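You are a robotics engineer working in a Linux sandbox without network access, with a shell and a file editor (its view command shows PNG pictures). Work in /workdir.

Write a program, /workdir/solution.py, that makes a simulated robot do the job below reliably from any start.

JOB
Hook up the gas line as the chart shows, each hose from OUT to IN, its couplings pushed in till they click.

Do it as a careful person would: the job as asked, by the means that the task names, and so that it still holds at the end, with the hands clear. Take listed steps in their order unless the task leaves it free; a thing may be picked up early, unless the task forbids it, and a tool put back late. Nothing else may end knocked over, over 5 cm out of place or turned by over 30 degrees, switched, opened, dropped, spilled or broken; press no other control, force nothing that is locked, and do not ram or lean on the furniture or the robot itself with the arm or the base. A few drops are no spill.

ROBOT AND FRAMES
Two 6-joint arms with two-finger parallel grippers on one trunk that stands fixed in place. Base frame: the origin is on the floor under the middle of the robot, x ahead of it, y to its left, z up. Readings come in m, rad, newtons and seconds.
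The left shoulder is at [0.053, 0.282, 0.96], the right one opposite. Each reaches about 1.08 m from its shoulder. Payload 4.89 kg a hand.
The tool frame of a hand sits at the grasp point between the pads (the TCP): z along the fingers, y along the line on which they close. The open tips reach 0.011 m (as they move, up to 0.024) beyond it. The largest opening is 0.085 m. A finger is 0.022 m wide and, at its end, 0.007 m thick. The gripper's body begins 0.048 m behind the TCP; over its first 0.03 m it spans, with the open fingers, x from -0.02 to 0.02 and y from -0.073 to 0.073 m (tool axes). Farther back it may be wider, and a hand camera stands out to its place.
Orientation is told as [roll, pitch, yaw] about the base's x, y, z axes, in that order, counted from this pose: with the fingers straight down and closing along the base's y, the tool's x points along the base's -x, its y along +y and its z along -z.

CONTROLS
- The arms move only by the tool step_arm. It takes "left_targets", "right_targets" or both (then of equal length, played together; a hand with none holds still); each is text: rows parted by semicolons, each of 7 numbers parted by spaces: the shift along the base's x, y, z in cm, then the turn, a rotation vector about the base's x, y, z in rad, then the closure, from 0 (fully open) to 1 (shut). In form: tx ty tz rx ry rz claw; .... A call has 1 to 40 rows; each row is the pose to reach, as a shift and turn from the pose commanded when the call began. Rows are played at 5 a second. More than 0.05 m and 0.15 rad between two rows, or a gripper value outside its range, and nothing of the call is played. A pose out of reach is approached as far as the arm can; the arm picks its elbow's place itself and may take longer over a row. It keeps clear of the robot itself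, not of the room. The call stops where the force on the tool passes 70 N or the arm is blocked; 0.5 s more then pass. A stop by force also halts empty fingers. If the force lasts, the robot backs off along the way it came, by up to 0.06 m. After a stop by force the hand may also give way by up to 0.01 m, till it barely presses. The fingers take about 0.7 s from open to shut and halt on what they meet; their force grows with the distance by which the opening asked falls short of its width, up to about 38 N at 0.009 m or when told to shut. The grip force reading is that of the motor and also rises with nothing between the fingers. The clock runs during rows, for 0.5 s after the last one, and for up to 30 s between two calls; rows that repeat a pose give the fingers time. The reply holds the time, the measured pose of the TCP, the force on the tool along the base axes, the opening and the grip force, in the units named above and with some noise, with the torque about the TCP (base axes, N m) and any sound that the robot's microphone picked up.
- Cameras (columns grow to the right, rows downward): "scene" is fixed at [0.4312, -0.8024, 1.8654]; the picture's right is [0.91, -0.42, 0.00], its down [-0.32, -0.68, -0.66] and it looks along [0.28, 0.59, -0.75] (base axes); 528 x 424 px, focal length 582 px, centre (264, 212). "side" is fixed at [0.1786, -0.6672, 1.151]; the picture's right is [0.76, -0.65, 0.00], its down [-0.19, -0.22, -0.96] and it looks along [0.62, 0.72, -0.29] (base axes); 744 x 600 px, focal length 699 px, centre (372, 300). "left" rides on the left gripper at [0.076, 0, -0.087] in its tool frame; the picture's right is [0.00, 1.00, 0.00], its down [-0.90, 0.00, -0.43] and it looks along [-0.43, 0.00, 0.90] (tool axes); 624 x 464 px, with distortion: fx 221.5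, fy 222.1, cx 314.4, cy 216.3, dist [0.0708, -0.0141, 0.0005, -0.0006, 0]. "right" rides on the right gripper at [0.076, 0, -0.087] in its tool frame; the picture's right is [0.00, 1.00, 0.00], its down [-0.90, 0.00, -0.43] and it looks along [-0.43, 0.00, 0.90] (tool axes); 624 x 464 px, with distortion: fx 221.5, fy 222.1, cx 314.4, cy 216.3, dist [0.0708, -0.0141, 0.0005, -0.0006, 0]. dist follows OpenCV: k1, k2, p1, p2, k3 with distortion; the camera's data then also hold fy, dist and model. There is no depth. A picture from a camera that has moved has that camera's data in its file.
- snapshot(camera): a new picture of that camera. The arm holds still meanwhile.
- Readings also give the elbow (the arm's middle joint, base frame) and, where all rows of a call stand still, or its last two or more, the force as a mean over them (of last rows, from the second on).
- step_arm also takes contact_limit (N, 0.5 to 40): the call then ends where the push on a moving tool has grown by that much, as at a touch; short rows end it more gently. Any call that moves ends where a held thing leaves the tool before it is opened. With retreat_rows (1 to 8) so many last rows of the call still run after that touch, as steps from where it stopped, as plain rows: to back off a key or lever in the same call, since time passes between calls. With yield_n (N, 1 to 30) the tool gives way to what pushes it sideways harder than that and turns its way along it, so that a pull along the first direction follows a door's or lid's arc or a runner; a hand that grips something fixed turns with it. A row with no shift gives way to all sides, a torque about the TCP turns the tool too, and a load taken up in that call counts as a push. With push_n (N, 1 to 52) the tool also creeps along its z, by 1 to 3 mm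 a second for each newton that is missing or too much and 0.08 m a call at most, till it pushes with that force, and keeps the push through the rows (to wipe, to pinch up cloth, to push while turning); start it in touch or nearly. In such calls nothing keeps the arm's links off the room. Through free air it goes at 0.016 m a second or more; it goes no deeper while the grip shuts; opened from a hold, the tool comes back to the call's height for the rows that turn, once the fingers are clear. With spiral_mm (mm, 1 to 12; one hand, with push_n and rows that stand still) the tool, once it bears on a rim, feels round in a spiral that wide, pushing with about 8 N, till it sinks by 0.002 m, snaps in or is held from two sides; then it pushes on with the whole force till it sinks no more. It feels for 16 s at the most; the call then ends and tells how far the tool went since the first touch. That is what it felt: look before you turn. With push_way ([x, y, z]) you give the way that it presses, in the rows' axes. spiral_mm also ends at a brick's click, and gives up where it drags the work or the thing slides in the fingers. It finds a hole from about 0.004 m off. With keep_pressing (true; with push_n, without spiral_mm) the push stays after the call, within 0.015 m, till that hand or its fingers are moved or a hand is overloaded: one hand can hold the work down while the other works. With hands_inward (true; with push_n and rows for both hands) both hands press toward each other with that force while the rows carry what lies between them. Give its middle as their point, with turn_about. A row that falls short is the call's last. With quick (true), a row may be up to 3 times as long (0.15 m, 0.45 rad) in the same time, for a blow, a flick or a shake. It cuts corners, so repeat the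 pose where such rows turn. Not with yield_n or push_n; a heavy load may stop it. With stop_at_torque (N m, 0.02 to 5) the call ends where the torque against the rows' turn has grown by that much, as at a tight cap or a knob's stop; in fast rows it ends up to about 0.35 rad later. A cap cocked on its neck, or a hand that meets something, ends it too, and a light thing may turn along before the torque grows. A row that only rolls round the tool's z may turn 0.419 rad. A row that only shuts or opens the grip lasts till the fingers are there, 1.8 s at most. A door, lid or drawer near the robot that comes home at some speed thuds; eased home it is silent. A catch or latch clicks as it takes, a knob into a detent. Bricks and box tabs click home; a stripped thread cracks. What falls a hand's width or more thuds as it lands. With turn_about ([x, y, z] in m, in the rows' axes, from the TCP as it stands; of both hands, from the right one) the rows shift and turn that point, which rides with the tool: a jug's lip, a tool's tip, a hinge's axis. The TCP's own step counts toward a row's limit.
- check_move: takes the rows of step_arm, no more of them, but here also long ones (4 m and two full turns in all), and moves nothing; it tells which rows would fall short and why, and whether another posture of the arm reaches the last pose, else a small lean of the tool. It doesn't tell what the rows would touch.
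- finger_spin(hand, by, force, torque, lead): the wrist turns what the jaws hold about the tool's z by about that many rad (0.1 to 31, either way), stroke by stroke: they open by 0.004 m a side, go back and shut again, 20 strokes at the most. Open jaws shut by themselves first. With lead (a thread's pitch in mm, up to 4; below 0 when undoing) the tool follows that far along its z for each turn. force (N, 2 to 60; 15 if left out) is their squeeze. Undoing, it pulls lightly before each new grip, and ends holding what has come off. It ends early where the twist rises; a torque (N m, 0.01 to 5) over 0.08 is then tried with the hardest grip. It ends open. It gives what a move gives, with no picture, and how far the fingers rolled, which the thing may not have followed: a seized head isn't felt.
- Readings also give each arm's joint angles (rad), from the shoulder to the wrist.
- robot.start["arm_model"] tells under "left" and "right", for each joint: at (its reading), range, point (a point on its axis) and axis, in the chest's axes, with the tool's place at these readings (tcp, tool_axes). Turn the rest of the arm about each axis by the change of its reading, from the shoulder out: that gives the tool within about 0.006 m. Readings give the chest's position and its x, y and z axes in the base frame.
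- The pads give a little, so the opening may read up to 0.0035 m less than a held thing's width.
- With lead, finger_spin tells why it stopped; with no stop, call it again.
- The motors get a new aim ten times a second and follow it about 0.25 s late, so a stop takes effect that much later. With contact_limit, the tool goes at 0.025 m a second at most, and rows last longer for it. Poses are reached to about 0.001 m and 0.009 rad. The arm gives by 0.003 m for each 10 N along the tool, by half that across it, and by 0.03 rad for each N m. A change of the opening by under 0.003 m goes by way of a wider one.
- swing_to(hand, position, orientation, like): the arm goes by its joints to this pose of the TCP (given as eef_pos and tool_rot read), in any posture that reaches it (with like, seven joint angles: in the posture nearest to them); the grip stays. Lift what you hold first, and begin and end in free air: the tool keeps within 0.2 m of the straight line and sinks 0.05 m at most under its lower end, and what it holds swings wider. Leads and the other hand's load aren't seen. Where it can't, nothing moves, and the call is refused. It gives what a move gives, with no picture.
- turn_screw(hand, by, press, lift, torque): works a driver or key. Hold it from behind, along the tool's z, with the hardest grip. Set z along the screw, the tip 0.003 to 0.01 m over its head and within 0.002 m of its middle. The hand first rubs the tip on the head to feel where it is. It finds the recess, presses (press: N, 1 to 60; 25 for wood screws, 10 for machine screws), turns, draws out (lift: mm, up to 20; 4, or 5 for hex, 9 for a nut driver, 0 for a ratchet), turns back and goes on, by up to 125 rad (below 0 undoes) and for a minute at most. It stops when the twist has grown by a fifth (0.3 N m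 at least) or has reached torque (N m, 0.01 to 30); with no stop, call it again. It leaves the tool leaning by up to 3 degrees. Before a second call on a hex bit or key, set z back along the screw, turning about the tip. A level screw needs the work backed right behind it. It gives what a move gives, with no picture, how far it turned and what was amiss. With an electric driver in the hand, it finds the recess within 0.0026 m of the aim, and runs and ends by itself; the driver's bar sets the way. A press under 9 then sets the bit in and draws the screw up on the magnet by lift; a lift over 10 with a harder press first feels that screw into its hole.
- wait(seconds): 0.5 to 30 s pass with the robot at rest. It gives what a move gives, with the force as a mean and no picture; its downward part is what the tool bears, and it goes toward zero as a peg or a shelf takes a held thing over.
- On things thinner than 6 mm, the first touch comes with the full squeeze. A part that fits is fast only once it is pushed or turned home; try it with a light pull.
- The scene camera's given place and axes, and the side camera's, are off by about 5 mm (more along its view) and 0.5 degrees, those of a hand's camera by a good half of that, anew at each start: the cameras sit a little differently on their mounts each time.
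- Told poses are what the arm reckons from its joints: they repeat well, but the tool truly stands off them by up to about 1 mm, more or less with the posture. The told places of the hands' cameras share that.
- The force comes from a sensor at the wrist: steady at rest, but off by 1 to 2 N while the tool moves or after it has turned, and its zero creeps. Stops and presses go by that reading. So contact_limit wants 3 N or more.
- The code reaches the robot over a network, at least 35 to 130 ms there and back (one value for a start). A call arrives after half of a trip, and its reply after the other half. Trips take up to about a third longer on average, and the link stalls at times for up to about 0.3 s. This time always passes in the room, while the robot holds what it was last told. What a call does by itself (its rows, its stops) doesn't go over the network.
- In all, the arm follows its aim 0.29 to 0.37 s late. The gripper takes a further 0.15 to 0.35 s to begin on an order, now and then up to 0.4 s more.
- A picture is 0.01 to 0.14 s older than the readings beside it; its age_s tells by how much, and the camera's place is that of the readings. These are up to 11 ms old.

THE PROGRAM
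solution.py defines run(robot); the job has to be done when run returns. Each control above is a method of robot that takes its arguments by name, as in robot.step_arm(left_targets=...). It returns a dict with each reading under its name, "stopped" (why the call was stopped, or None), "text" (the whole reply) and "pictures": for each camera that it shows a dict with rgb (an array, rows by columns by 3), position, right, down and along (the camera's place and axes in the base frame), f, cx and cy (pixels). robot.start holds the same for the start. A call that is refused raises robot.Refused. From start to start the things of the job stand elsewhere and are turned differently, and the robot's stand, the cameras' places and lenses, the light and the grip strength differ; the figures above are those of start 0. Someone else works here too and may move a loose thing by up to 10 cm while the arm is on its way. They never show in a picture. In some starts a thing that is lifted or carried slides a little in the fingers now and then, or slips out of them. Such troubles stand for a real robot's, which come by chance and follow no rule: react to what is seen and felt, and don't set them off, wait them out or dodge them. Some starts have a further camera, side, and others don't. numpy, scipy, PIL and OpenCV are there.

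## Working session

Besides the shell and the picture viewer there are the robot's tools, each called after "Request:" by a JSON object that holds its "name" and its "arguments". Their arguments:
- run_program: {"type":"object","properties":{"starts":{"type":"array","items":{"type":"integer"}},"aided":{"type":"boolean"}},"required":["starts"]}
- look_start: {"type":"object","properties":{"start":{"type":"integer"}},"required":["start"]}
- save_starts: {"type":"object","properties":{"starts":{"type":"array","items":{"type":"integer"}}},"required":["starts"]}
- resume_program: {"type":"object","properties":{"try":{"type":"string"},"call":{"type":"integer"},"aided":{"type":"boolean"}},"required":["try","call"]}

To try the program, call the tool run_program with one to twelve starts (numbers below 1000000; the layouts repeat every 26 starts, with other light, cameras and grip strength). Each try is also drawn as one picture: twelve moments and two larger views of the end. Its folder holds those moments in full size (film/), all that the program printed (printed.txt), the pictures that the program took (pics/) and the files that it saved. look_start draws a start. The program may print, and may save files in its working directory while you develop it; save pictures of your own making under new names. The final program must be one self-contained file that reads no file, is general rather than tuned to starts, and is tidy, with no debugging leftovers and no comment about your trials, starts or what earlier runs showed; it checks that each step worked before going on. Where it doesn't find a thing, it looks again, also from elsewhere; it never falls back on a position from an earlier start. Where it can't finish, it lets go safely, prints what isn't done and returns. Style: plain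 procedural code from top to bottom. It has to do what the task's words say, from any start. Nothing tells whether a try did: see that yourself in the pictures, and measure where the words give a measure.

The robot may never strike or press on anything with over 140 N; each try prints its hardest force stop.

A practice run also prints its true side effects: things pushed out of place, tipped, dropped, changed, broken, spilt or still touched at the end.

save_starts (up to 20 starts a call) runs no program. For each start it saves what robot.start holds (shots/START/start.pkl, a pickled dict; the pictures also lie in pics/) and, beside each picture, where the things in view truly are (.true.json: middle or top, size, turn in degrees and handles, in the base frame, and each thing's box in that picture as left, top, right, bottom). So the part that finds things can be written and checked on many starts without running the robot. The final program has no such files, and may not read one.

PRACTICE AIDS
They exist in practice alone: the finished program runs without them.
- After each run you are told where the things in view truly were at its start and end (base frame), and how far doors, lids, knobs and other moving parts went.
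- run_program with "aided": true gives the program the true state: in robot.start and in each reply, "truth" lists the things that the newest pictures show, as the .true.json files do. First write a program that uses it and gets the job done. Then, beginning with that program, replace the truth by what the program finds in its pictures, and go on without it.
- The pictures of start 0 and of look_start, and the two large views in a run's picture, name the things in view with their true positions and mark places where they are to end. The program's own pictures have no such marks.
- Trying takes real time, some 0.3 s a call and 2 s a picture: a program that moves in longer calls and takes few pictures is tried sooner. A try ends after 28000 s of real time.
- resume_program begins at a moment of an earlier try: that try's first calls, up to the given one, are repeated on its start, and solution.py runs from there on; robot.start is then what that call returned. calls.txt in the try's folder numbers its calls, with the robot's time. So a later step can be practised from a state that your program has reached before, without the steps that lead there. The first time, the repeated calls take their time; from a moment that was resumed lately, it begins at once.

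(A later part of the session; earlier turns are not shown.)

```bash
cd /workdir && cat mk.sh && wc -l src/*.py && cat src/10_head.py src/20_cam.py src/50_arms.py
```

```text
#!/bin/bash
cd /workdir
if [ "$1" = final ]; then cat src/*.py > solution.py; else cat src/*.py dev/debug.py > solution.py; fi
python3 -m py_compile solution.py && wc -l solution.py
   64 src/10_head.py
   96 src/20_cam.py
  160 src/30_ports.py
  225 src/40_hoses.py
  158 src/50_arms.py
  243 src/60_plan.py
  147 src/70_act.py
 1093 total
"""Hook up the gas line: read the chart, then plug each hose into the OUT and IN ports that it shows.

Lengths are in metres. Once the ports are found, all places are in the rig's frame: from the bench under the
middle of the row of ports, x into the units, y to the left, z up. A hand's pose is (x, y, z, yaw, lean).
A coupling is told by its tail (where the tube enters it) and its axis (toward the nose).
"""
import itertools

import cv2
import numpy as np
from scipy.optimize import least_squares
from scipy.spatial.transform import Rotation

HANDS = ("left", "right")
SIDE = {"left": 1.0, "right": -1.0}
INWARD, UP = np.array([1.0, 0.0, 0.0]), np.array([0.0, 0.0, 1.0])

# Hose and coupling; places on a coupling are counted from its tail.
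TUBE_LENGTH, TUBE_RADIUS, BEND_RADIUS = 0.40, 0.003, 0.048
SLEEVE_FROM, SLEEVE_TO, NOSE_TIP, SLEEVE_RADIUS = 0.008, 0.038, 0.052, 0.008
GRIP_AT = 0.020

# Units, their ports and the bench.
RING_RADIUS, BORE_RADIUS, PORT_HEIGHT = 0.012, 0.004, 0.042
UNIT_WIDTH, UNIT_DEPTH, UNIT_HEIGHT, VESSEL_TOP = 0.088, 0.10, 0.071, 0.20
BENCH_FRONT = -0.30

# Half of the part of a hand camera's picture in which its fingers show, in pixels from the centre.
FINGER_ZONE = np.array([(0, 135), (55, 135), (55, 12), (135, 12), (185, 75), (330, 100), (330, 260), (0, 260)])

# Tracing: cell size of the search volume, step along the tube, the worst cost accepted for a hose,
# and by how much a pairing of couplings must beat any other.
CELL = np.array([0.002, 0.002, 0.004])
TRACE_STEP, WORST_TRACE, SURE_MARGIN = 0.01, 45.0, 6.0

# The gripper: tool axes at zero yaw and lean, its fingers, the openings and the lean it works with.
DOWN = np.diag([-1.0, 1.0, -1.0])
FINGERTIP, FINGER_WIDTH, FINGER_THICKNESS = 0.0235, 0.022, 0.008
OPENING, SLEEVE_GAP, TUBE_GAP = 0.085, 0.028, 0.019
LEAN = 0.3

# Boxes round the nearly shut hand, in tool axes: middle x, half x, half y, z from, z to.
HAND_BOXES = [(0, 0.011, 0.026, -0.015, 0.023), (0, 0.018, 0.034, -0.025, -0.015), (0, 0.02, 0.056, -0.05, -0.025),
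              (0, 0.02, 0.07, -0.10, -0.05), (0, 0.04, 0.044, -0.18, -0.07), (0.085, 0.025, 0.025, -0.125, -0.075),
              (0, 0.06, 0.06, -0.30, -0.18)]
HAND_POINTS = np.array([point for x, dx, dy, z0, z1 in HAND_BOXES for point in itertools.product(
    np.linspace(x - dx, x + dx, 3), np.linspace(-dy, dy, 9), np.linspace(z0, z1, 3))])

# Heights of the hand over the bench: for the close look, carrying a hose, and travelling empty.
HOVER, CARRY, TRAVEL = 0.10, 0.10, 0.23

# How far a held coupling hangs low, and how near and far a hose's loose end trails beside the plugged one.
SAG, TRAILING = 0.001, (0.07, 0.19)

# Where hoses are carried past the ports, what an extra move of a hose counts in planning, and when to give up.
LANE, SHIFT_TROUBLE, MOST_ROUNDS = -0.06, 1.5, 36

# Poses of the left hand, mirrored for the right one. The first is in the base frame, the others in the rig's.
FRONT_VIEW = np.array([0.63, 0.16, 1.03, 0.0, 1.08])
PORT_VIEWS = np.array([[-0.11, 0.21, 0.135, -0.4, 0.6], [-0.09, 0.165, 0.125, 0.45, 0.35]])
BENCH_VIEWS = np.array([[-0.085, 0.16, 0.245, 0.0, -0.1], [-0.08, 0.45, 0.245, 1.57, -0.1]])
VIEW_SHIFTS = np.array([[0, 0, 0, 0, 0], [-0.06, 0.05, 0.02, 0, 0], [0.02, 0.09, -0.02, -0.2, 0],
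                        [-0.10, 0.01, 0.06, 0.2, 0]])


# ---------------------------------------------------------------- geometry and cameras

def unit(v):
    v = np.asarray(v, float)
    return v / np.maximum(np.linalg.norm(v, axis=-1, keepdims=True), 1e-12)


def heading(yaw, pitch=0.0):
    """The unit vector with this bearing and rise."""
    yaw, pitch = np.broadcast_arrays(yaw, pitch)
    return np.stack([np.cos(yaw) * np.cos(pitch), np.sin(yaw) * np.cos(pitch), np.sin(pitch)], -1)


def bearing(v):
    return np.arctan2(v[..., 1], v[..., 0])


def wrap(angle):
    return (angle + np.pi) % (2 * np.pi) - np.pi


def mounted(view, mount):
    """The view with its camera shifted and turned (in its own axes) by the mounting error."""
    return dict(view, place=view["place"] + mount[:3] @ view["axes"],
                axes=Rotation.from_rotvec(mount[3:]).as_matrix() @ view["axes"])


def project(view, points):
    """Pixel columns and rows of points; off the picture for what lies behind the camera."""
    u, v, depth = np.moveaxis((np.asarray(points) - view["place"]) @ (view["lens"] @ view["axes"]).T, -1, 0)
    ahead, depth = depth > 0.01, np.maximum(depth, 0.01)
    return np.where(ahead, u / depth, -99.0), np.where(ahead, v / depth, -99.0)


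def rays(view, pixels):
    pixels = np.reshape(pixels, (-1, 2))
    return unit(np.c_[pixels, np.ones(len(pixels))] @ np.linalg.inv(view["lens"]).T @ view["axes"])


def sample(view, image, points, outside=0.0):
    """Values of an image of this view at the places where the points show."""
    u, v = project(view, points)
    count, width = u.size, 4096
    maps = np.zeros((2, -(-count // width) * width), np.float32)
    maps[0, :count], maps[1, :count] = u.ravel(), v.ravel()
    values = cv2.remap(image, maps[0].reshape(-1, width), maps[1].reshape(-1, width), cv2.INTER_LINEAR,
                       borderValue=(outside,) * 4)
    return values.reshape((-1,) + image.shape[2:])[:count].reshape(u.shape + image.shape[2:])


def grid(centre, across, upward, half_width, half_height, step):
    """Points of an upright patch, laid out like a picture of it."""
    columns = np.arange(-round(half_width / step), round(half_width / step) + 1) * step
    rows = np.arange(round(half_height / step), -round(half_height / step) - 1, -1) * step
    return centre + columns[None, :, None] * across + rows[:, None, None] * upward


def meet(origins, directions):
    """The point nearest to all these rays."""
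    normals = [np.eye(3) - np.outer(d, d) for d in directions]
    return np.linalg.solve(sum(normals), sum(n @ o for n, o in zip(normals, origins)))


def peaks(score, reach, least):
    """Rows and columns of the local maxima, best first."""
    top = cv2.dilate(score, np.ones((2 * reach + 1,) * 2, np.uint8))
    found = np.argwhere((score >= top) & (score > least))
    return found[np.argsort(-score[tuple(found.T)])]


def make_view(picture, hand):
    """A hand camera's picture without distortion, balanced so that the room's grey is 1, and its feature maps."""
    lens = np.array([[picture["f"], 0, picture["cx"]], [0, picture.get("fy", picture["f"]), picture["cy"]], [0, 0, 1]])
    height, width = picture["rgb"].shape[:2]
    u, v = cv2.initUndistortRectifyMap(lens, np.array(picture.get("dist", np.zeros(5)), float), None, lens,
                                       (width, height), cv2.CV_32FC1)
    rgb = cv2.remap(picture["rgb"], u, v, cv2.INTER_CUBIC, borderMode=cv2.BORDER_REPLICATE).astype(np.float32) + 4
    upper = rgb[:height // 2]
    rgb /= 3 * np.median((upper / upper.sum(2, keepdims=True)).reshape(-1, 3), 0) * np.median(upper)

    zone = np.zeros((height, width), np.uint8)
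    for side in (1, -1):
        cv2.fillPoly(zone, [np.int32(FINGER_ZONE * [side, 1] + lens[:2, 2])], 1)
    dark = cv2.morphologyEx(np.uint8(cv2.blur(rgb.max(2), (3, 3)) < 0.45) & zone, cv2.MORPH_OPEN, np.ones((5, 5)))
    fingers = cv2.dilate(dark, cv2.getStructuringElement(cv2.MORPH_ELLIPSE, (21, 21)))
    beyond = (u < 2) | (u > width - 3) | (v < 2) | (v > height - 3)

    red, green, blue = np.moveaxis(cv2.GaussianBlur(rgb, (0, 0), 0.5), 2, 0)
    hue = (red - green) / np.maximum(red - blue, 1e-3)
    warmth = (red - blue) / (red + green + blue)
    return {"hand": hand, "lens": lens, "place": np.array(picture["position"], float),
            "axes": np.array([picture["right"], picture["down"], picture["along"]], float),
            "rgb": rgb, "hidden": np.float32(fingers | beyond),
            "amber": np.clip((warmth - 0.04) / 0.27, 0, 1) * np.clip((0.29 - abs(hue - 0.56)) / 0.1, 0, 1),
            "pale": np.log(np.minimum(np.minimum(red, green), 1.1 * blue))}

# ---------------------------------------------------------------- moving and looking

def tool_axes(yaw, lean):
    """The axes (as columns) of a tool that points down, its fingertips leaning toward the bearing yaw."""
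    return Rotation.from_euler("yz", [-lean, yaw]).as_matrix() @ DOWN


def measured(rig, hand):
    """The tool's pose as last read, and its axes."""
    reading = rig["reading"]
    axes = rig["axes"] @ Rotation.from_euler("xyz", reading[hand + "_tool_rot"]).as_matrix() @ DOWN
    angles = reading[hand + "_joint angles"]
    rough_yaw = angles[-1] - angles[0]
    yaw = rough_yaw + wrap(bearing(axes[:, 1]) - np.pi / 2 - rough_yaw)
    lean = np.arctan2(axes[:, 2] @ heading(yaw), -axes[2, 2])
    return np.r_[rig["axes"] @ (reading[hand + "_eef_pos"] - rig["origin"]), yaw, lean], axes


def changed(pose, **values):
    return np.array([values.get(name, old) for name, old in zip(("x", "y", "z", "yaw", "lean"), pose)])


def between(poses, step, turn):
    """The way through these poses in steps no longer than given, without the first pose."""
    way = []
    for a, b in zip(poses, poses[1:]):
        count = int(max(np.linalg.norm(b[:3] - a[:3]) / step, np.linalg.norm(b[3:] - a[3:]) / turn)) + 1
        way += list(np.linspace(a, b, count + 1)[1:])
    return way


def closure(gap):
    return np.interp(gap, [0.0, 0.025, 0.0345, 0.059, OPENING], [1.0, 0.7, 0.6, 0.3, 0.0])


def rows(rig, hand, poses, gap):
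    """The rows that take the hand through these poses, with its fingers this far apart."""
    start, axes = measured(rig, hand)
    return [np.r_[100 * (pose[:3] - start[:3]) @ rig["axes"],
                  Rotation.from_matrix(tool_axes(*pose[3:]) @ axes.T).as_rotvec() @ rig["axes"], closure(gap)]
            for pose in poses]


def still(gap, count):
    return [np.r_[np.zeros(6), closure(gap)]] * count


def targets(tables):
    return {hand + "_targets": "; ".join(" ".join(f"{value:.5f}" for value in row) for row in table)
            for hand, table in tables.items()}


def play(rig, tables, **options):
    """One call of step_arm; says whether it ran to its end, and keeps what was heard."""
    rig["reading"] = rig["robot"].step_arm(**targets(tables), **options)
    rig["heard"] += [line for line in rig["reading"]["text"].splitlines() if line.startswith("heard")]
    return not rig["reading"]["stopped"]


def move(rig, paths, gap, step=0.045, **options):
    """Take each hand along its path; says whether all arrived."""
    ways = {hand: between([measured(rig, hand)[0], *path], step, 0.14) for hand, path in paths.items()}
    count = max(map(len, ways.values()))
    ways = {hand: way + way[-1:] * (count + 1 - len(way)) for hand, way in ways.items()}
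    while count >= 0:
        turned = np.max([np.abs(np.array(way)[:, 3] - measured(rig, hand)[0][3]) for hand, way in ways.items()], 0)
        length = min(40, np.argmax(np.r_[turned, np.inf] > 2.9))
        if not play(rig, {hand: rows(rig, hand, way[:length], gap) for hand, way in ways.items()}, **options):
            return False
        ways, count = {hand: way[length:] for hand, way in ways.items()}, count - length
    return all(np.all(np.abs(measured(rig, hand)[0] - path[-1]) < [0.004] * 3 + [0.04] * 2)
               for hand, path in paths.items())


def set_fingers(rig, hand, gap):
    """Open or shut the fingers where they are; gives the opening that results."""
    play(rig, {hand: still(gap, 5)})
    return rig["reading"][hand + "_width"]


def in_reach(rig, hand, path):
    way = between([measured(rig, hand)[0], *path], 0.3, 1.0)
    return "fall short" not in rig["robot"].check_move(**targets({hand: rows(rig, hand, way, OPENING)}))["text"]


def in_rig_frame(rig, view):
    view = mounted(view, rig["mounts"][view["hand"]])
    return dict(view, place=rig["axes"] @ (view["place"] - rig["origin"]), axes=view["axes"] @ rig["axes"].T)


def look(rig, hand):
    return in_rig_frame(rig, make_view(rig["robot"].snapshot(camera=hand)["pictures"][hand], hand))


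def look_from(rig, poses, offset=(0.0, 0.0, 0.0)):
    """Both hands' views from these poses of the left hand and their mirror images."""
    views = []
    for pose in poses:
        paths = {hand: [pose * [1, SIDE[hand], 1, SIDE[hand], 1] + np.r_[offset, 0, 0]] for hand in HANDS}
        move(rig, paths, OPENING) or move(rig, paths, OPENING)
        views += [look(rig, hand) for hand in HANDS]
    return views


def study_rig(rig):
    """Find the ports, set the rig's frame and the cameras' mounts by them, and read the chart."""
    for shift in VIEW_SHIFTS:
        views = look_from(rig, [FRONT_VIEW + shift * [1, 1, 1, 1, -1]])
        places = first_ports(views)
        if places is None:
            continue
        views += look_from(rig, [*PORT_VIEWS + shift / 3, BENCH_VIEWS[0]], places.mean(0) - PORT_HEIGHT * UP)
        mounts, places, error = calibrate(views, places)
        views = [mounted(view, mounts[view["hand"]]) for view in views]
        units = read_units(views, places) if error < 0.5 else None
        chart = units and read_chart(views[:2], units, places)
        if not chart:
            continue
        inward, across = row_axes(places)
        origin, axes = places.mean(0) - PORT_HEIGHT * UP, np.array([inward, -across, UP])
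        ports, tiles = (places - origin) @ axes.T, (chart[1] - origin) @ axes.T
        middles = [np.mean([ports[u[label], 1] for label in ("IN", "OUT") if label in u]) for u in units]
        right, left = min(middles) - UNIT_WIDTH / 2, max(middles) + UNIT_WIDTH / 2
        solids = [((0, right, 0), (UNIT_DEPTH, left, UNIT_HEIGHT)),
                  ((0.018, right + 0.012, 0), (UNIT_DEPTH, left - 0.012, VESSEL_TOP)),
                  (tiles.min(0) * [1, 1, 0] - [0.04, 0.07, 0], tiles.max(0) + [0.06, 0.07, 0.12])]
        rig.update(origin=origin, axes=axes, mounts=mounts, ports=ports, links=chart[0], row=(right, left), solids=solids)
        return True
    return False


def read_bench(rig, views):
    """The hoses that these views show, from the couplings seated in ports and the loose ones."""
    known = [seated(rig, port) for port in sorted(rig["latched"])]
    volume = amber_volume(rig, views)
    return find_hoses(rig, volume, known + find_couplings(rig, views, volume, known))


def is_sure(hose):
    return hose["margin"] > SURE_MARGIN


def survey(rig, first_shift):
    """Look over the bench, and again from elsewhere till every hose is made out; gives the best look."""
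    best = None
    for shift in np.roll(VIEW_SHIFTS, -first_shift, 0)[:3]:
        views = look_from(rig, BENCH_VIEWS + shift)
        for port in sorted(rig["latched"]):
            if fit_coupling(rig, views, seated(rig, port), [0.001, 0.001, 0, 0.02, 0], (0.003,))["score"] < 0.15:
                rig["latched"].remove(port)
        hoses = read_bench(rig, views)
        if best is None or sum(map(is_sure, hoses)) >= sum(map(is_sure, best[0])):
            best = hoses, views
        if sum(map(is_sure, hoses)) == len(rig["links"]):
            break
    return best
```

```bash
cd /workdir && cat src/60_plan.py src/70_act.py dev/debug.py
```

```text
# ---------------------------------------------------------------- planning

def grasp_pose(point, yaw, radius):
    """The pose that holds a sleeve or tube lying at this point, with the fingertips just over the bench."""
    lean = LEAN if radius == SLEEVE_RADIUS else 0.0
    depth = FINGERTIP + (FINGER_WIDTH / 2 * np.sin(lean) + 0.001 - radius) / np.cos(lean)
    return np.r_[point - depth * tool_axes(yaw, lean)[:, 2], yaw, lean]


def clearance(rig, pose):
    """How far the hand at this pose keeps from the units, the chart and the seated couplings."""
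    boxes = rig["solids"] + [((-SLEEVE_TO, y - SLEEVE_RADIUS, 0), (0, y + SLEEVE_RADIUS, z + SLEEVE_RADIUS))
                             for _, y, z in rig["ports"][sorted(rig["latched"])]]
    low, high = np.array(boxes, float).transpose(1, 0, 2)
    points = (pose[:3] + HAND_POINTS @ tool_axes(*pose[3:]).T)[:, None]
    return np.linalg.norm(np.maximum(np.maximum(low - points, points - high), 0), axis=2).min()


def beads(hose):
    """Points along a hose, couplings included, as rows of x, y, z, radius and length from its first tail."""
    path = hose["path"]
    lengths = np.arange(2 * len(path) - 1) * TRACE_STEP / 2
    tube = np.transpose([np.interp(lengths, lengths[::2], values) for values in path.T])
    parts = [np.c_[tube, np.full(len(tube), TUBE_RADIUS), lengths]]
    along = np.linspace(SLEEVE_FROM + 0.004, NOSE_TIP - 0.008, 6)
    for end, lengths in zip(hose["ends"], (-along, TUBE_LENGTH + along)):
        parts.append(np.c_[end["tail"] + np.outer(along, end["axis"]), np.full(6, SLEEVE_RADIUS), lengths])
    return np.vstack(parts)


def surroundings(hoses, hose, length, own_from=0.06):
    """The beads of the other hoses, and of this one beyond some length from a place on it."""
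    own = beads(hose)
    return np.vstack([own[np.abs(own[:, 4] - length) > own_from]] + [beads(h) for h in hoses if h is not hose])


def room(point, yaw, radius, others):
    """How far other beads keep from the fingers that take hold here, and from the coupling if it is one."""
    along, across = (others[:, :2] - point[:2]) @ heading(yaw)[:2], (others[:, :2] - point[:2]) @ heading(yaw + np.pi / 2)[:2]
    sleeve = radius == SLEEVE_RADIUS
    boxes = [(along + sleeve * np.tan(LEAN) * others[:, 2], FINGER_WIDTH / 2,
              (SLEEVE_GAP if sleeve else TUBE_GAP) / 2 + FINGER_THICKNESS)]
    if sleeve:
        boxes.append((along + GRIP_AT - NOSE_TIP / 2, NOSE_TIP / 2, radius))
    gaps = [np.maximum(np.abs(ahead) - length, np.abs(across) - width) for ahead, length, width in boxes]
    return np.min(gaps - others[:, 3], initial=1.0)


def length_at(hose, end):
    return -GRIP_AT if end is hose["ends"][0] else TUBE_LENGTH + GRIP_AT


def loop_from(rig, port, y):
    """The beads of a hose that runs from this port to a place in front of the units, as it would roughly lie."""
    start = seated(rig, port)["tail"]
    share = np.linspace(0, 1, 80)
    depth = 0.58 * np.sqrt(max(TUBE_LENGTH ** 2 - (y - start[1]) ** 2, 0.01))
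    return np.c_[start[0] - 3 * depth * share * (1 - share), start[1] + (y - start[1]) * share ** 2 * (3 - 2 * share),
                 np.zeros(80), np.full(80, TUBE_RADIUS)]


def list_steps(rig, hoses):
    """The pluggings that could come next, as (hose, end, port, the link's other port).

    Loose hoses go to the open links in their order from left to right, each the way round that it is bent.
    """
    side = rig["ports"][:, 1]

    def misfit(match):
        return sum((h["path"][:, 1].mean() - side[list(link)].mean()) ** 2 - is_sure(h) for h, link in match)

    steps = []
    for hose, link in itertools.product(hoses, rig["links"]):
        for end, other in itertools.permutations(hose["ends"], 2):
            if end["port"] is None and other["port"] in link:
                steps.append((hose, end, sum(link) - other["port"], other["port"]))
    loose = sorted((h for h in hoses if all(end["port"] is None for end in h["ends"])), key=lambda h: h["path"][:, 1].mean())
    unused = sorted((link for link in rig["links"] if not set(link) & rig["latched"]), key=lambda link: side[list(link)].mean())
    size = min(len(loose), len(unused))
    matches = [list(zip(some, links)) for some in itertools.combinations(loose, size)
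               for links in itertools.combinations(unused, size)]
    for hose, link in min(matches, key=misfit):
        turning = np.sum(wrap(np.diff(bearing(np.diff(hose["path"], axis=0)))))
        ports = sorted(link, key=lambda port: -side[port] * np.sign(turning))
        steps += [(hose, end, port, sum(link) - port) for end, port in zip(hose["ends"], ports)]
    return steps


def trouble(rig, hoses, hose, end, port, partner):
    """How much a plugging would hinder the later ones, by burying hoses or leaving its other end badly placed."""
    y, toward = rig["ports"][port, 1], np.sign(rig["ports"][partner, 1] - rig["ports"][port, 1])
    others = [h for h in hoses if h is not hose]
    if partner in rig["latched"]:
        far_y, cost = rig["ports"][partner, 1], -0.5
    else:
        trailing = hose["path"][-1 if end is hose["ends"][0] else 0]
        far_y = y + toward * np.clip(toward * (trailing[1] - y), *TRAILING)
        legs = np.abs(rig["ports"][sorted(rig["latched"]), 1] - far_y)
        cost = 3 * np.clip(1.6 - np.min(legs, initial=1.0) / 0.035, 0, 1)
    loop = loop_from(rig, port, far_y)
    for other in others:
        loose_ends = [e for e in other["ends"] if e["port"] is None]
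        points = beads(other)
        inside = (np.abs(points[:, 1] - (y + far_y) / 2) < abs(y - far_y) / 2 + 0.015) & (points[:, 0] > loop[:, 0].min() - 0.015)
        cost += 3 * inside.mean() * (len(loose_ends) == 2)
        cost += sum(2 * np.clip(1.3 - room(grip_point(e), bearing(e["axis"]), SLEEVE_RADIUS, loop) / 0.015, 0, 1)
                    for e in loose_ends)
    return cost + 0.7 * rig["setbacks"].count(port)


def way_to_grasp(grasp):
    return [changed(grasp, z=TRAVEL), changed(grasp, z=HOVER + max(grasp[2] - 0.03, 0)), grasp]


def way_between(start, goal, height, lane):
    """Up, out to a lane in front of the units, along it and down on the goal."""
    out = min(start[0], lane, -0.13 if abs(start[3]) > 1.6 else lane)
    return [changed(start, z=height), changed(start, x=out, z=height), changed(goal, x=min(goal[0], lane), z=height),
            changed(goal, z=height), goal]


def port_pose(rig, port, grasp, point, axis, standoff):
    """The pose that holds the coupling level, its nose this far from the port; point and axis as it was grasped."""
    lean = grasp[4] - np.arcsin(axis[2])
    held = (point - grasp[:3]) @ tool_axes(*grasp[3:])
    place = rig["ports"][port] - (NOSE_TIP - GRIP_AT + standoff) * INWARD + SAG * UP
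    return np.r_[place - tool_axes(0.0, lean) @ held, 0.0, lean]


def hands_for(y):
    return sorted(HANDS, key=lambda hand: -SIDE[hand] * y)


def handle_at(hose, end):
    """A place to take hold: its point, the hand's yaw, its radius, its length along the hose, and its coupling."""
    return {"point": grip_point(end), "yaw": bearing(end["axis"]), "radius": SLEEVE_RADIUS,
            "length": length_at(hose, end), "end": end}


def pose_at(handle):
    return grasp_pose(handle["point"], handle["yaw"], handle["radius"])


def room_at(hoses, hose, handle):
    return room(handle["point"], handle["yaw"], handle["radius"], surroundings(hoses, hose, handle["length"]))


def is_free(rig, hoses, hose, handle):
    """Whether the fingers can take hold here without meeting anything else."""
    return (handle["point"][0] > BENCH_FRONT and room_at(hoses, hose, handle) > 0
            and clearance(rig, pose_at(handle)) > 0.005)


def plan_plugging(rig, hoses, hose, end, port):
    """The hand that can take this coupling cleanly and bring it to the port, and its handle; or None."""
    handle = handle_at(hose, end)
    if not is_sure(hose) or not is_free(rig, hoses, hose, handle):
        return None
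    yaws = [yaw for yaw in (handle["yaw"], handle["yaw"] - np.sign(handle["yaw"]) * 2 * np.pi) if abs(yaw) < 3.9]
    for hand, yaw in itertools.product(hands_for(handle["point"][1] + rig["ports"][port, 1]), yaws):
        grasp = pose_at(dict(handle, yaw=yaw))
        home = port_pose(rig, port, grasp, handle["point"], end["axis"], -0.025)
        if in_reach(rig, hand, way_to_grasp(grasp) + way_between(grasp, home, CARRY, LANE)):
            return hand, dict(handle, yaw=yaw)
    return None


def list_handles(rig, hoses, hose, end):
    """The free places on a hose, nearest to this end first, each with the yaw nearer to zero."""
    handles = [handle_at(hose, e) for e in hose["ends"] if e["port"] is None and e["score"] > 0.5]
    fixed = [length_at(hose, e) for e in hose["ends"] if e["port"] is not None]
    path = hose["path"]
    for k in range(2, len(path) - 2):
        if hose["shown"][k] and path[k, 2] < 0.016 and all(abs(k * TRACE_STEP - length) > 0.15 for length in fixed):
            handles.append({"point": changed(path[k], z=TUBE_RADIUS), "yaw": bearing(path[k + 2] - path[k - 2]),
                            "radius": TUBE_RADIUS, "length": k * TRACE_STEP, "end": None})
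    handles = [dict(handle, yaw=wrap(2 * handle["yaw"]) / 2) for handle in handles]
    return sorted((handle for handle in handles if is_free(rig, hoses, hose, handle)),
                  key=lambda handle: abs(handle["length"] - length_at(hose, end)))


def list_spots(rig, hoses, hose, end, port, handle):
    """Poses at which to lay the handle down so that the end comes free, best first."""
    wanted = handle_at(hose, end)
    apart = abs(handle["length"] - wanted["length"])
    fixed = next((e for e in hose["ends"] if e["port"] is not None), None)
    others = surroundings(hoses, hose, wanted["length"], TUBE_LENGTH - 0.15 if fixed else 1.0)
    pull = 6.0 * is_free(rig, hoses, hose, wanted)
    turns = {0.0} | {np.clip(-wanted["yaw"], -most, most) for most in (0.8, 1.6) if apart < 0.08}
    spots = []
    for dx, dy, turn in itertools.product(np.arange(-9, 6) * 0.025, np.arange(-8, 9) * 0.025, turns):
        laid = dict(handle, point=changed(handle["point"], z=handle["radius"]) + [dx, dy, 0], yaw=handle["yaw"] + turn)
        point = laid["point"] + Rotation.from_euler("z", turn).apply(wanted["point"] - handle["point"])
        yaw, shift = wanted["yaw"] + turn, np.hypot(dx, dy)
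        if shift < 0.03 + 0.1 * apart or min(point[0], laid["point"][0]) < BENCH_FRONT + 0.04:
            continue
        cost = 2 * shift + 0.3 * abs(yaw) + pull * np.linalg.norm(point - rig["ports"][port] + 0.12 * INWARD)
        if fixed:
            if np.linalg.norm(laid["point"] - fixed["tail"]) > 0.8 * abs(handle["length"] - length_at(hose, fixed)):
                continue
            beside = abs(point[1] - fixed["tail"][1])
            cost += 30 * abs(beside - np.clip(beside, *TRAILING))
        if clearance(rig, pose_at(laid)) < 0.01:
            continue
        cost += 3 * np.clip(1 - room(point, yaw, SLEEVE_RADIUS, others) / 0.02, 0, 1.5)
        cost += 4 * max(1 - clearance(rig, grasp_pose(point, yaw, SLEEVE_RADIUS)) / (0.03 + 0.15 * apart), 0)
        cost += 0.5 * (room(laid["point"], laid["yaw"], laid["radius"], others) < 0)
        spots.append((cost, pose_at(laid)))
    return [pose for _, pose in sorted(spots, key=lambda spot: spot[0])]


def plan_shift(rig, hoses, hose, end, port):
    """A hand, a handle and a way that lay this end where it can be taken; or None."""
    handles = list_handles(rig, hoses, hose, end)
    skipped = 3 * rig["setbacks"].count(port) % max(len(handles), 1)
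    for handle in (handles[skipped:] + handles[:skipped])[::4][:5]:
        grasp = pose_at(handle)
        hands = [hand for hand in hands_for(grasp[1]) if in_reach(rig, hand, way_to_grasp(grasp))]
        if not hands:
            continue
        drawn = grasp + np.r_[0.005 * UP, 0, 0]
        if room_at(hoses, hose, handle_at(hose, end)) < 0:
            way = heading(handle["yaw"])
            back = drawn + np.r_[0.04 * way * np.sign(way @ (handle["point"] - grip_point(end))), 0, 0]
            drawn = back if clearance(rig, back) > 0.005 else drawn
        for spot, hand in itertools.product(list_spots(rig, hoses, hose, end, port, handle)[:24:3], hands):
            way = [drawn] + way_between(drawn, spot, CARRY - 0.015, LANE - 0.01)
            if in_reach(rig, hand, way_to_grasp(grasp) + way):
                return hand, handle, way
    return None


def choose(rig, hoses):
    """The best thing to do next as (port, hand, handle, way): a plugging if there is no way, else a shift."""
    queue = [(trouble(rig, hoses, *step) + 10 * (not is_sure(step[0])), False, step[:3]) for step in list_steps(rig, hoses)]
    queue += [(cost + SHIFT_TROUBLE, True, step) for cost, _, step in queue]
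    for _, shifting, step in sorted(queue, key=lambda entry: entry[0]):
        plan = plan_shift(rig, hoses, *step) if shifting else plan_plugging(rig, hoses, *step)
        if plan:
            return step[2], plan[0], plan[1], plan[2] if shifting else None
    return None


# ---------------------------------------------------------------- handling

def look_closer(rig, hand, handle, views):
    """The handle as the hand sees it from just above, or None if it is no longer there."""
    view, end = look(rig, hand), handle["end"]
    if end is None:
        across = heading(handle["yaw"] + np.pi / 2)
        offsets = np.linspace(-0.008, 0.008, 17)
        amber = sample(view, view["amber"], grid(handle["point"], across, heading(handle["yaw"]), 0.008, 0.006, 0.001)).mean(0)
        if amber.max() < 0.6:
            return None
        return dict(handle, point=handle["point"] + across * np.average(offsets, weights=amber ** 2))
    fit = fit_coupling(rig, [view], end, [0.004, 0.004, 0, 0.1, 0])
    moved = np.linalg.norm(grip_point(fit) - handle["point"])
    if fit["score"] < 0.4 or moved > 0.012:
        return None
    if moved < 0.003:
        fit = fit_coupling(rig, [view] + views, fit, [0.001, 0.001, 0.002, 0.03, 0.06], (0.002, 0.0015, 0.0015, 0.0015))
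    turn = wrap(bearing(fit["axis"]) - bearing(end["axis"]))
    return dict(handle, point=grip_point(fit), yaw=handle["yaw"] + turn, end=fit)


def gap_for(handle):
    return SLEEVE_GAP if handle["end"] else TUBE_GAP


def holds(rig, hand, handle):
    return abs(rig["reading"][hand + "_width"] + 0.0005 - 2 * handle["radius"]) < 0.003


def set_down(rig, hand, pose, gap):
    """Go down on a pose, feeling for anything in the way; says whether nothing was."""
    if measured(rig, hand)[0][2] > pose[2] + 0.04:
        move(rig, {hand: [changed(pose, z=pose[2] + 0.035)]}, gap, step=0.03)
    if move(rig, {hand: [pose]}, gap, step=0.005, contact_limit=8):
        return True
    here = measured(rig, hand)[0]
    move(rig, {hand: [changed(here, z=here[2] + 0.002)]}, gap)
    return False


def take(rig, hand, handle, views):
    """Grasp a handle; gives it as it was found and the hand's pose on it, or None."""
    gap = gap_for(handle)
    if not move(rig, {hand: way_to_grasp(pose_at(handle))[:-1]}, gap):
        return None
    handle = look_closer(rig, hand, handle, views)
    if handle is None or clearance(rig, pose_at(handle)) < 0.002:
        return None
    low = changed(handle["point"], z=max(handle["point"][2] - 0.003, handle["radius"]))
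    set_down(rig, hand, pose_at(dict(handle, point=low)), gap)
    if measured(rig, hand)[0][2] > pose_at(handle)[2] + 0.003:
        return None
    set_fingers(rig, hand, 0.0)
    return (handle, measured(rig, hand)[0]) if holds(rig, hand, handle) else None


def push_home(rig, hand, reach_mm):
    """Feel the nose into the port and push; says whether it latched, by its click or by a light pull."""
    def pull():
        return rig["reading"][hand + "_wrist_force"] @ rig["axes"][0]

    free, rig["heard"] = pull(), []
    play(rig, {hand: still(0.0, 2)}, push_n=22, push_way=rig["axes"][0].tolist(), spiral_mm=reach_mm)
    home = measured(rig, hand)[0]
    play(rig, {hand: rows(rig, hand, [changed(home, x=home[0] - 0.0035)] * 3, 0.0)})
    fast = pull() - free > 4.0
    clicked = any("snap" in line for line in rig["heard"]) and "pop" not in rig["heard"][-1]
    if fast:
        play(rig, {hand: [np.r_[0.3 * rig["axes"][0], 0, 0, 0, closure(0.0)]]})
    return fast or clicked


def plug(rig, hand, port, handle, grasp):
    """Carry the held coupling to the port and latch it; if that fails, lay it down again."""
    ready = port_pose(rig, port, grasp, handle["point"], handle["end"]["axis"], 0.010)
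    second = any(port in link and set(link) & rig["latched"] for link in rig["links"])
    if move(rig, {hand: way_between(grasp, ready, CARRY, LANE if second else 2 * LANE)[:-1]}, 0.0, step=0.025):
        for reach_mm in (7, 10):
            if not holds(rig, hand, handle) or not move(rig, {hand: [ready]}, 0.0, step=0.005, contact_limit=12):
                break
            if push_home(rig, hand, reach_mm):
                rig["latched"].add(port)
                return True
    if rig["reading"][hand + "_width"] > 0.003:
        here = measured(rig, hand)[0]
        clear = changed(here, x=min(here[0], ready[0] - 0.01))
        spot = changed(grasp, x=min(grasp[0], -0.08))
        if move(rig, {hand: [clear] + way_between(clear, spot, CARRY, LANE)[:-1]}, 0.0, step=0.025):
            set_down(rig, hand, spot, 0.0)
    return False


def shift_hose(rig, hand, handle, way):
    """Carry the held part of a hose along a way and lay it down at its end."""
    carried = move(rig, {hand: way[:-1]}, 0.0, step=0.02) and holds(rig, hand, handle)
    if carried:
        set_down(rig, hand, changed(way[-1], z=way[-1][2] + 0.002), 0.0)
    return carried


def withdraw(rig, hand, gap):
    """Let go and rise straight up."""
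    if rig["reading"][hand + "_width"] < gap - 0.003:
        set_fingers(rig, hand, gap)
    here = measured(rig, hand)[0]
    move(rig, {hand: [changed(here, z=max(here[2], TRAVEL))]}, gap, step=0.035)


def unfinished(rig):
    return [link for link in rig["links"] if not set(link) <= rig["latched"]]


def hook_up(rig):
    """Survey the bench and do the best next thing, round after round, till all links are made."""
    idle = 0
    for _ in range(MOST_ROUNDS):
        hoses, views = survey(rig, idle)
        if not unfinished(rig):
            return
        plan = choose(rig, hoses)
        if plan is None:
            idle += 1
            if idle == len(VIEW_SHIFTS):
                return
            continue
        port, hand, handle, way = plan
        held = take(rig, hand, handle, views)
        done = held and (shift_hose(rig, hand, held[0], way) if way else plug(rig, hand, port, *held))
        withdraw(rig, hand, gap_for(handle))
        idle = 0
        if not done:
            rig["setbacks"].append(port)


def run(robot):
    rig = {"robot": robot, "reading": robot.start, "heard": [], "latched": set(), "setbacks": [],
           "origin": np.zeros(3), "axes": np.eye(3), "mounts": {hand: np.zeros(6) for hand in HANDS}}
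    if not study_rig(rig):
        print("Not done: the ports or the chart could not be made out, so no hose is plugged in.")
        return
    hook_up(rig)
    for out_port, in_port in unfinished(rig):
        print(f"Not done: the hose from port {out_port + 1} (OUT) to port {in_port + 1} (IN), counted from the left.")
    if not unfinished(rig):
        print("The gas line is hooked up as the chart shows.")


# ======== development hooks
import pickle, time as _time
_LOG = []
def _r(a, n=3):
    return np.round(np.asarray(a, float), n).tolist()
def _say(rig, *a):
    print('%.0f' % rig['reading']['time'], *a, file=open('log.txt', 'a'))
def _state(rig):
    return pickle.loads(pickle.dumps({k: v for k, v in rig.items() if k not in ('robot', 'reading', 'raw')}))
_look = look
def look(rig, hand):
    reply = rig["robot"].snapshot(camera=hand)
    pic = reply["pictures"][hand]
    rig.setdefault('raw', []).append((hand, pic, reply.get('truth')))
    return in_rig_frame(rig, make_view(pic, hand))
def _keep(rig, kind, count, **kw):
    _LOG.append(1)
    pickle.dump(dict(kind=kind, time=rig['reading']['time'], rig=_state(rig), raw=rig['raw'][-count:], **kw), open('d%02d_%s.pkl' % (len(_LOG), kind), 'wb'))
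_read_bench = read_bench
def read_bench(rig, views):
    hoses = _read_bench(rig, views)
    _keep(rig, 'survey', len(views), hoses=hoses)
    _say(rig, 'd%d' % len(_LOG), 'survey', sorted(rig['latched']), ' '.join('<%s c%.0f m%.0f>' % (' '.join(str(e['port']) if e['port'] is not None else '(%.0f,%.0f,%.0f|%.1f|%.1f)' % (*(grip_point(e) * 1000), bearing(e['axis']), e['score']) for e in h['ends']), h['cost'], h['margin']) for h in hoses if any(e['port'] is None for e in h['ends']) or h['cost'] > 25))
    return hoses
_choose = choose
def choose(rig, hoses):
    plan = _choose(rig, hoses)
    _say(rig, '  plan', plan and (plan[0], plan[1], _r(plan[2]['point']), _r(plan[2]['yaw'], 2), plan[2]['radius'], 'SHIFT %s' % _r(plan[3][-1]) if plan[3] else 'plug'), [(s[2], round(float(trouble(rig, hoses, *s)), 1)) for s in list_steps(rig, hoses)])
    return plan
_look_closer = look_closer
def look_closer(rig, hand, handle, views):
    new = _look_closer(rig, hand, handle, views)
    _keep(rig, 'close', 1, handle=handle, new=new)
    _say(rig, '  d%d close' % len(_LOG), new and (_r(1000 * (new['point'] - handle['point']), 1), _r(new['point'][2] * 1000, 1), new['end'] and (_r(new['end']['axis'][2], 2), _r(new['end']['score'], 2))))
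    return new
_play = play
def play(rig, tables, **options):
    ok = _play(rig, tables, **options)
    notes = [l for l in rig['reading']['text'].splitlines() if l.startswith(('heard', 'stopped')) or 'first touch' in l or 'short' in l]
    if notes:
        h = list(tables)[0]
        _say(rig, '    ', list(options), _r(measured(rig, h)[0]), _r(rig['reading'][h + '_wrist_force'], 1), rig['reading'][h + '_width'], [n.replace('; the commanded pose is now the measured one', '').replace('it sank and bears again, or is held from two sides', 'sank')[-90:] for n in notes])
    return ok
def _wrap(name):
    f = globals()[name]
    def g(rig, hand, *a, **k):
        out = f(rig, hand, *a, **k)
        if not out or name == 'push_home':
            _say(rig, '  ', name, bool(out), _r(measured(rig, hand)[0]), _r(rig['reading'][hand + '_wrist_force'], 1), rig['reading'][hand + '_width'])
        return out
    globals()[name] = g
for _n in ('take', 'push_home', 'plug', 'shift_hose', 'set_down'):
    _wrap(_n)
_move = move
def move(rig, paths, gap, **k):
    ok = _move(rig, paths, gap, **k)
    if not ok and not rig['reading']['stopped']:
        _say(rig, '    missed', {h: _r(measured(rig, h)[0] - p[-1]) for h, p in paths.items()})
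    return ok
```

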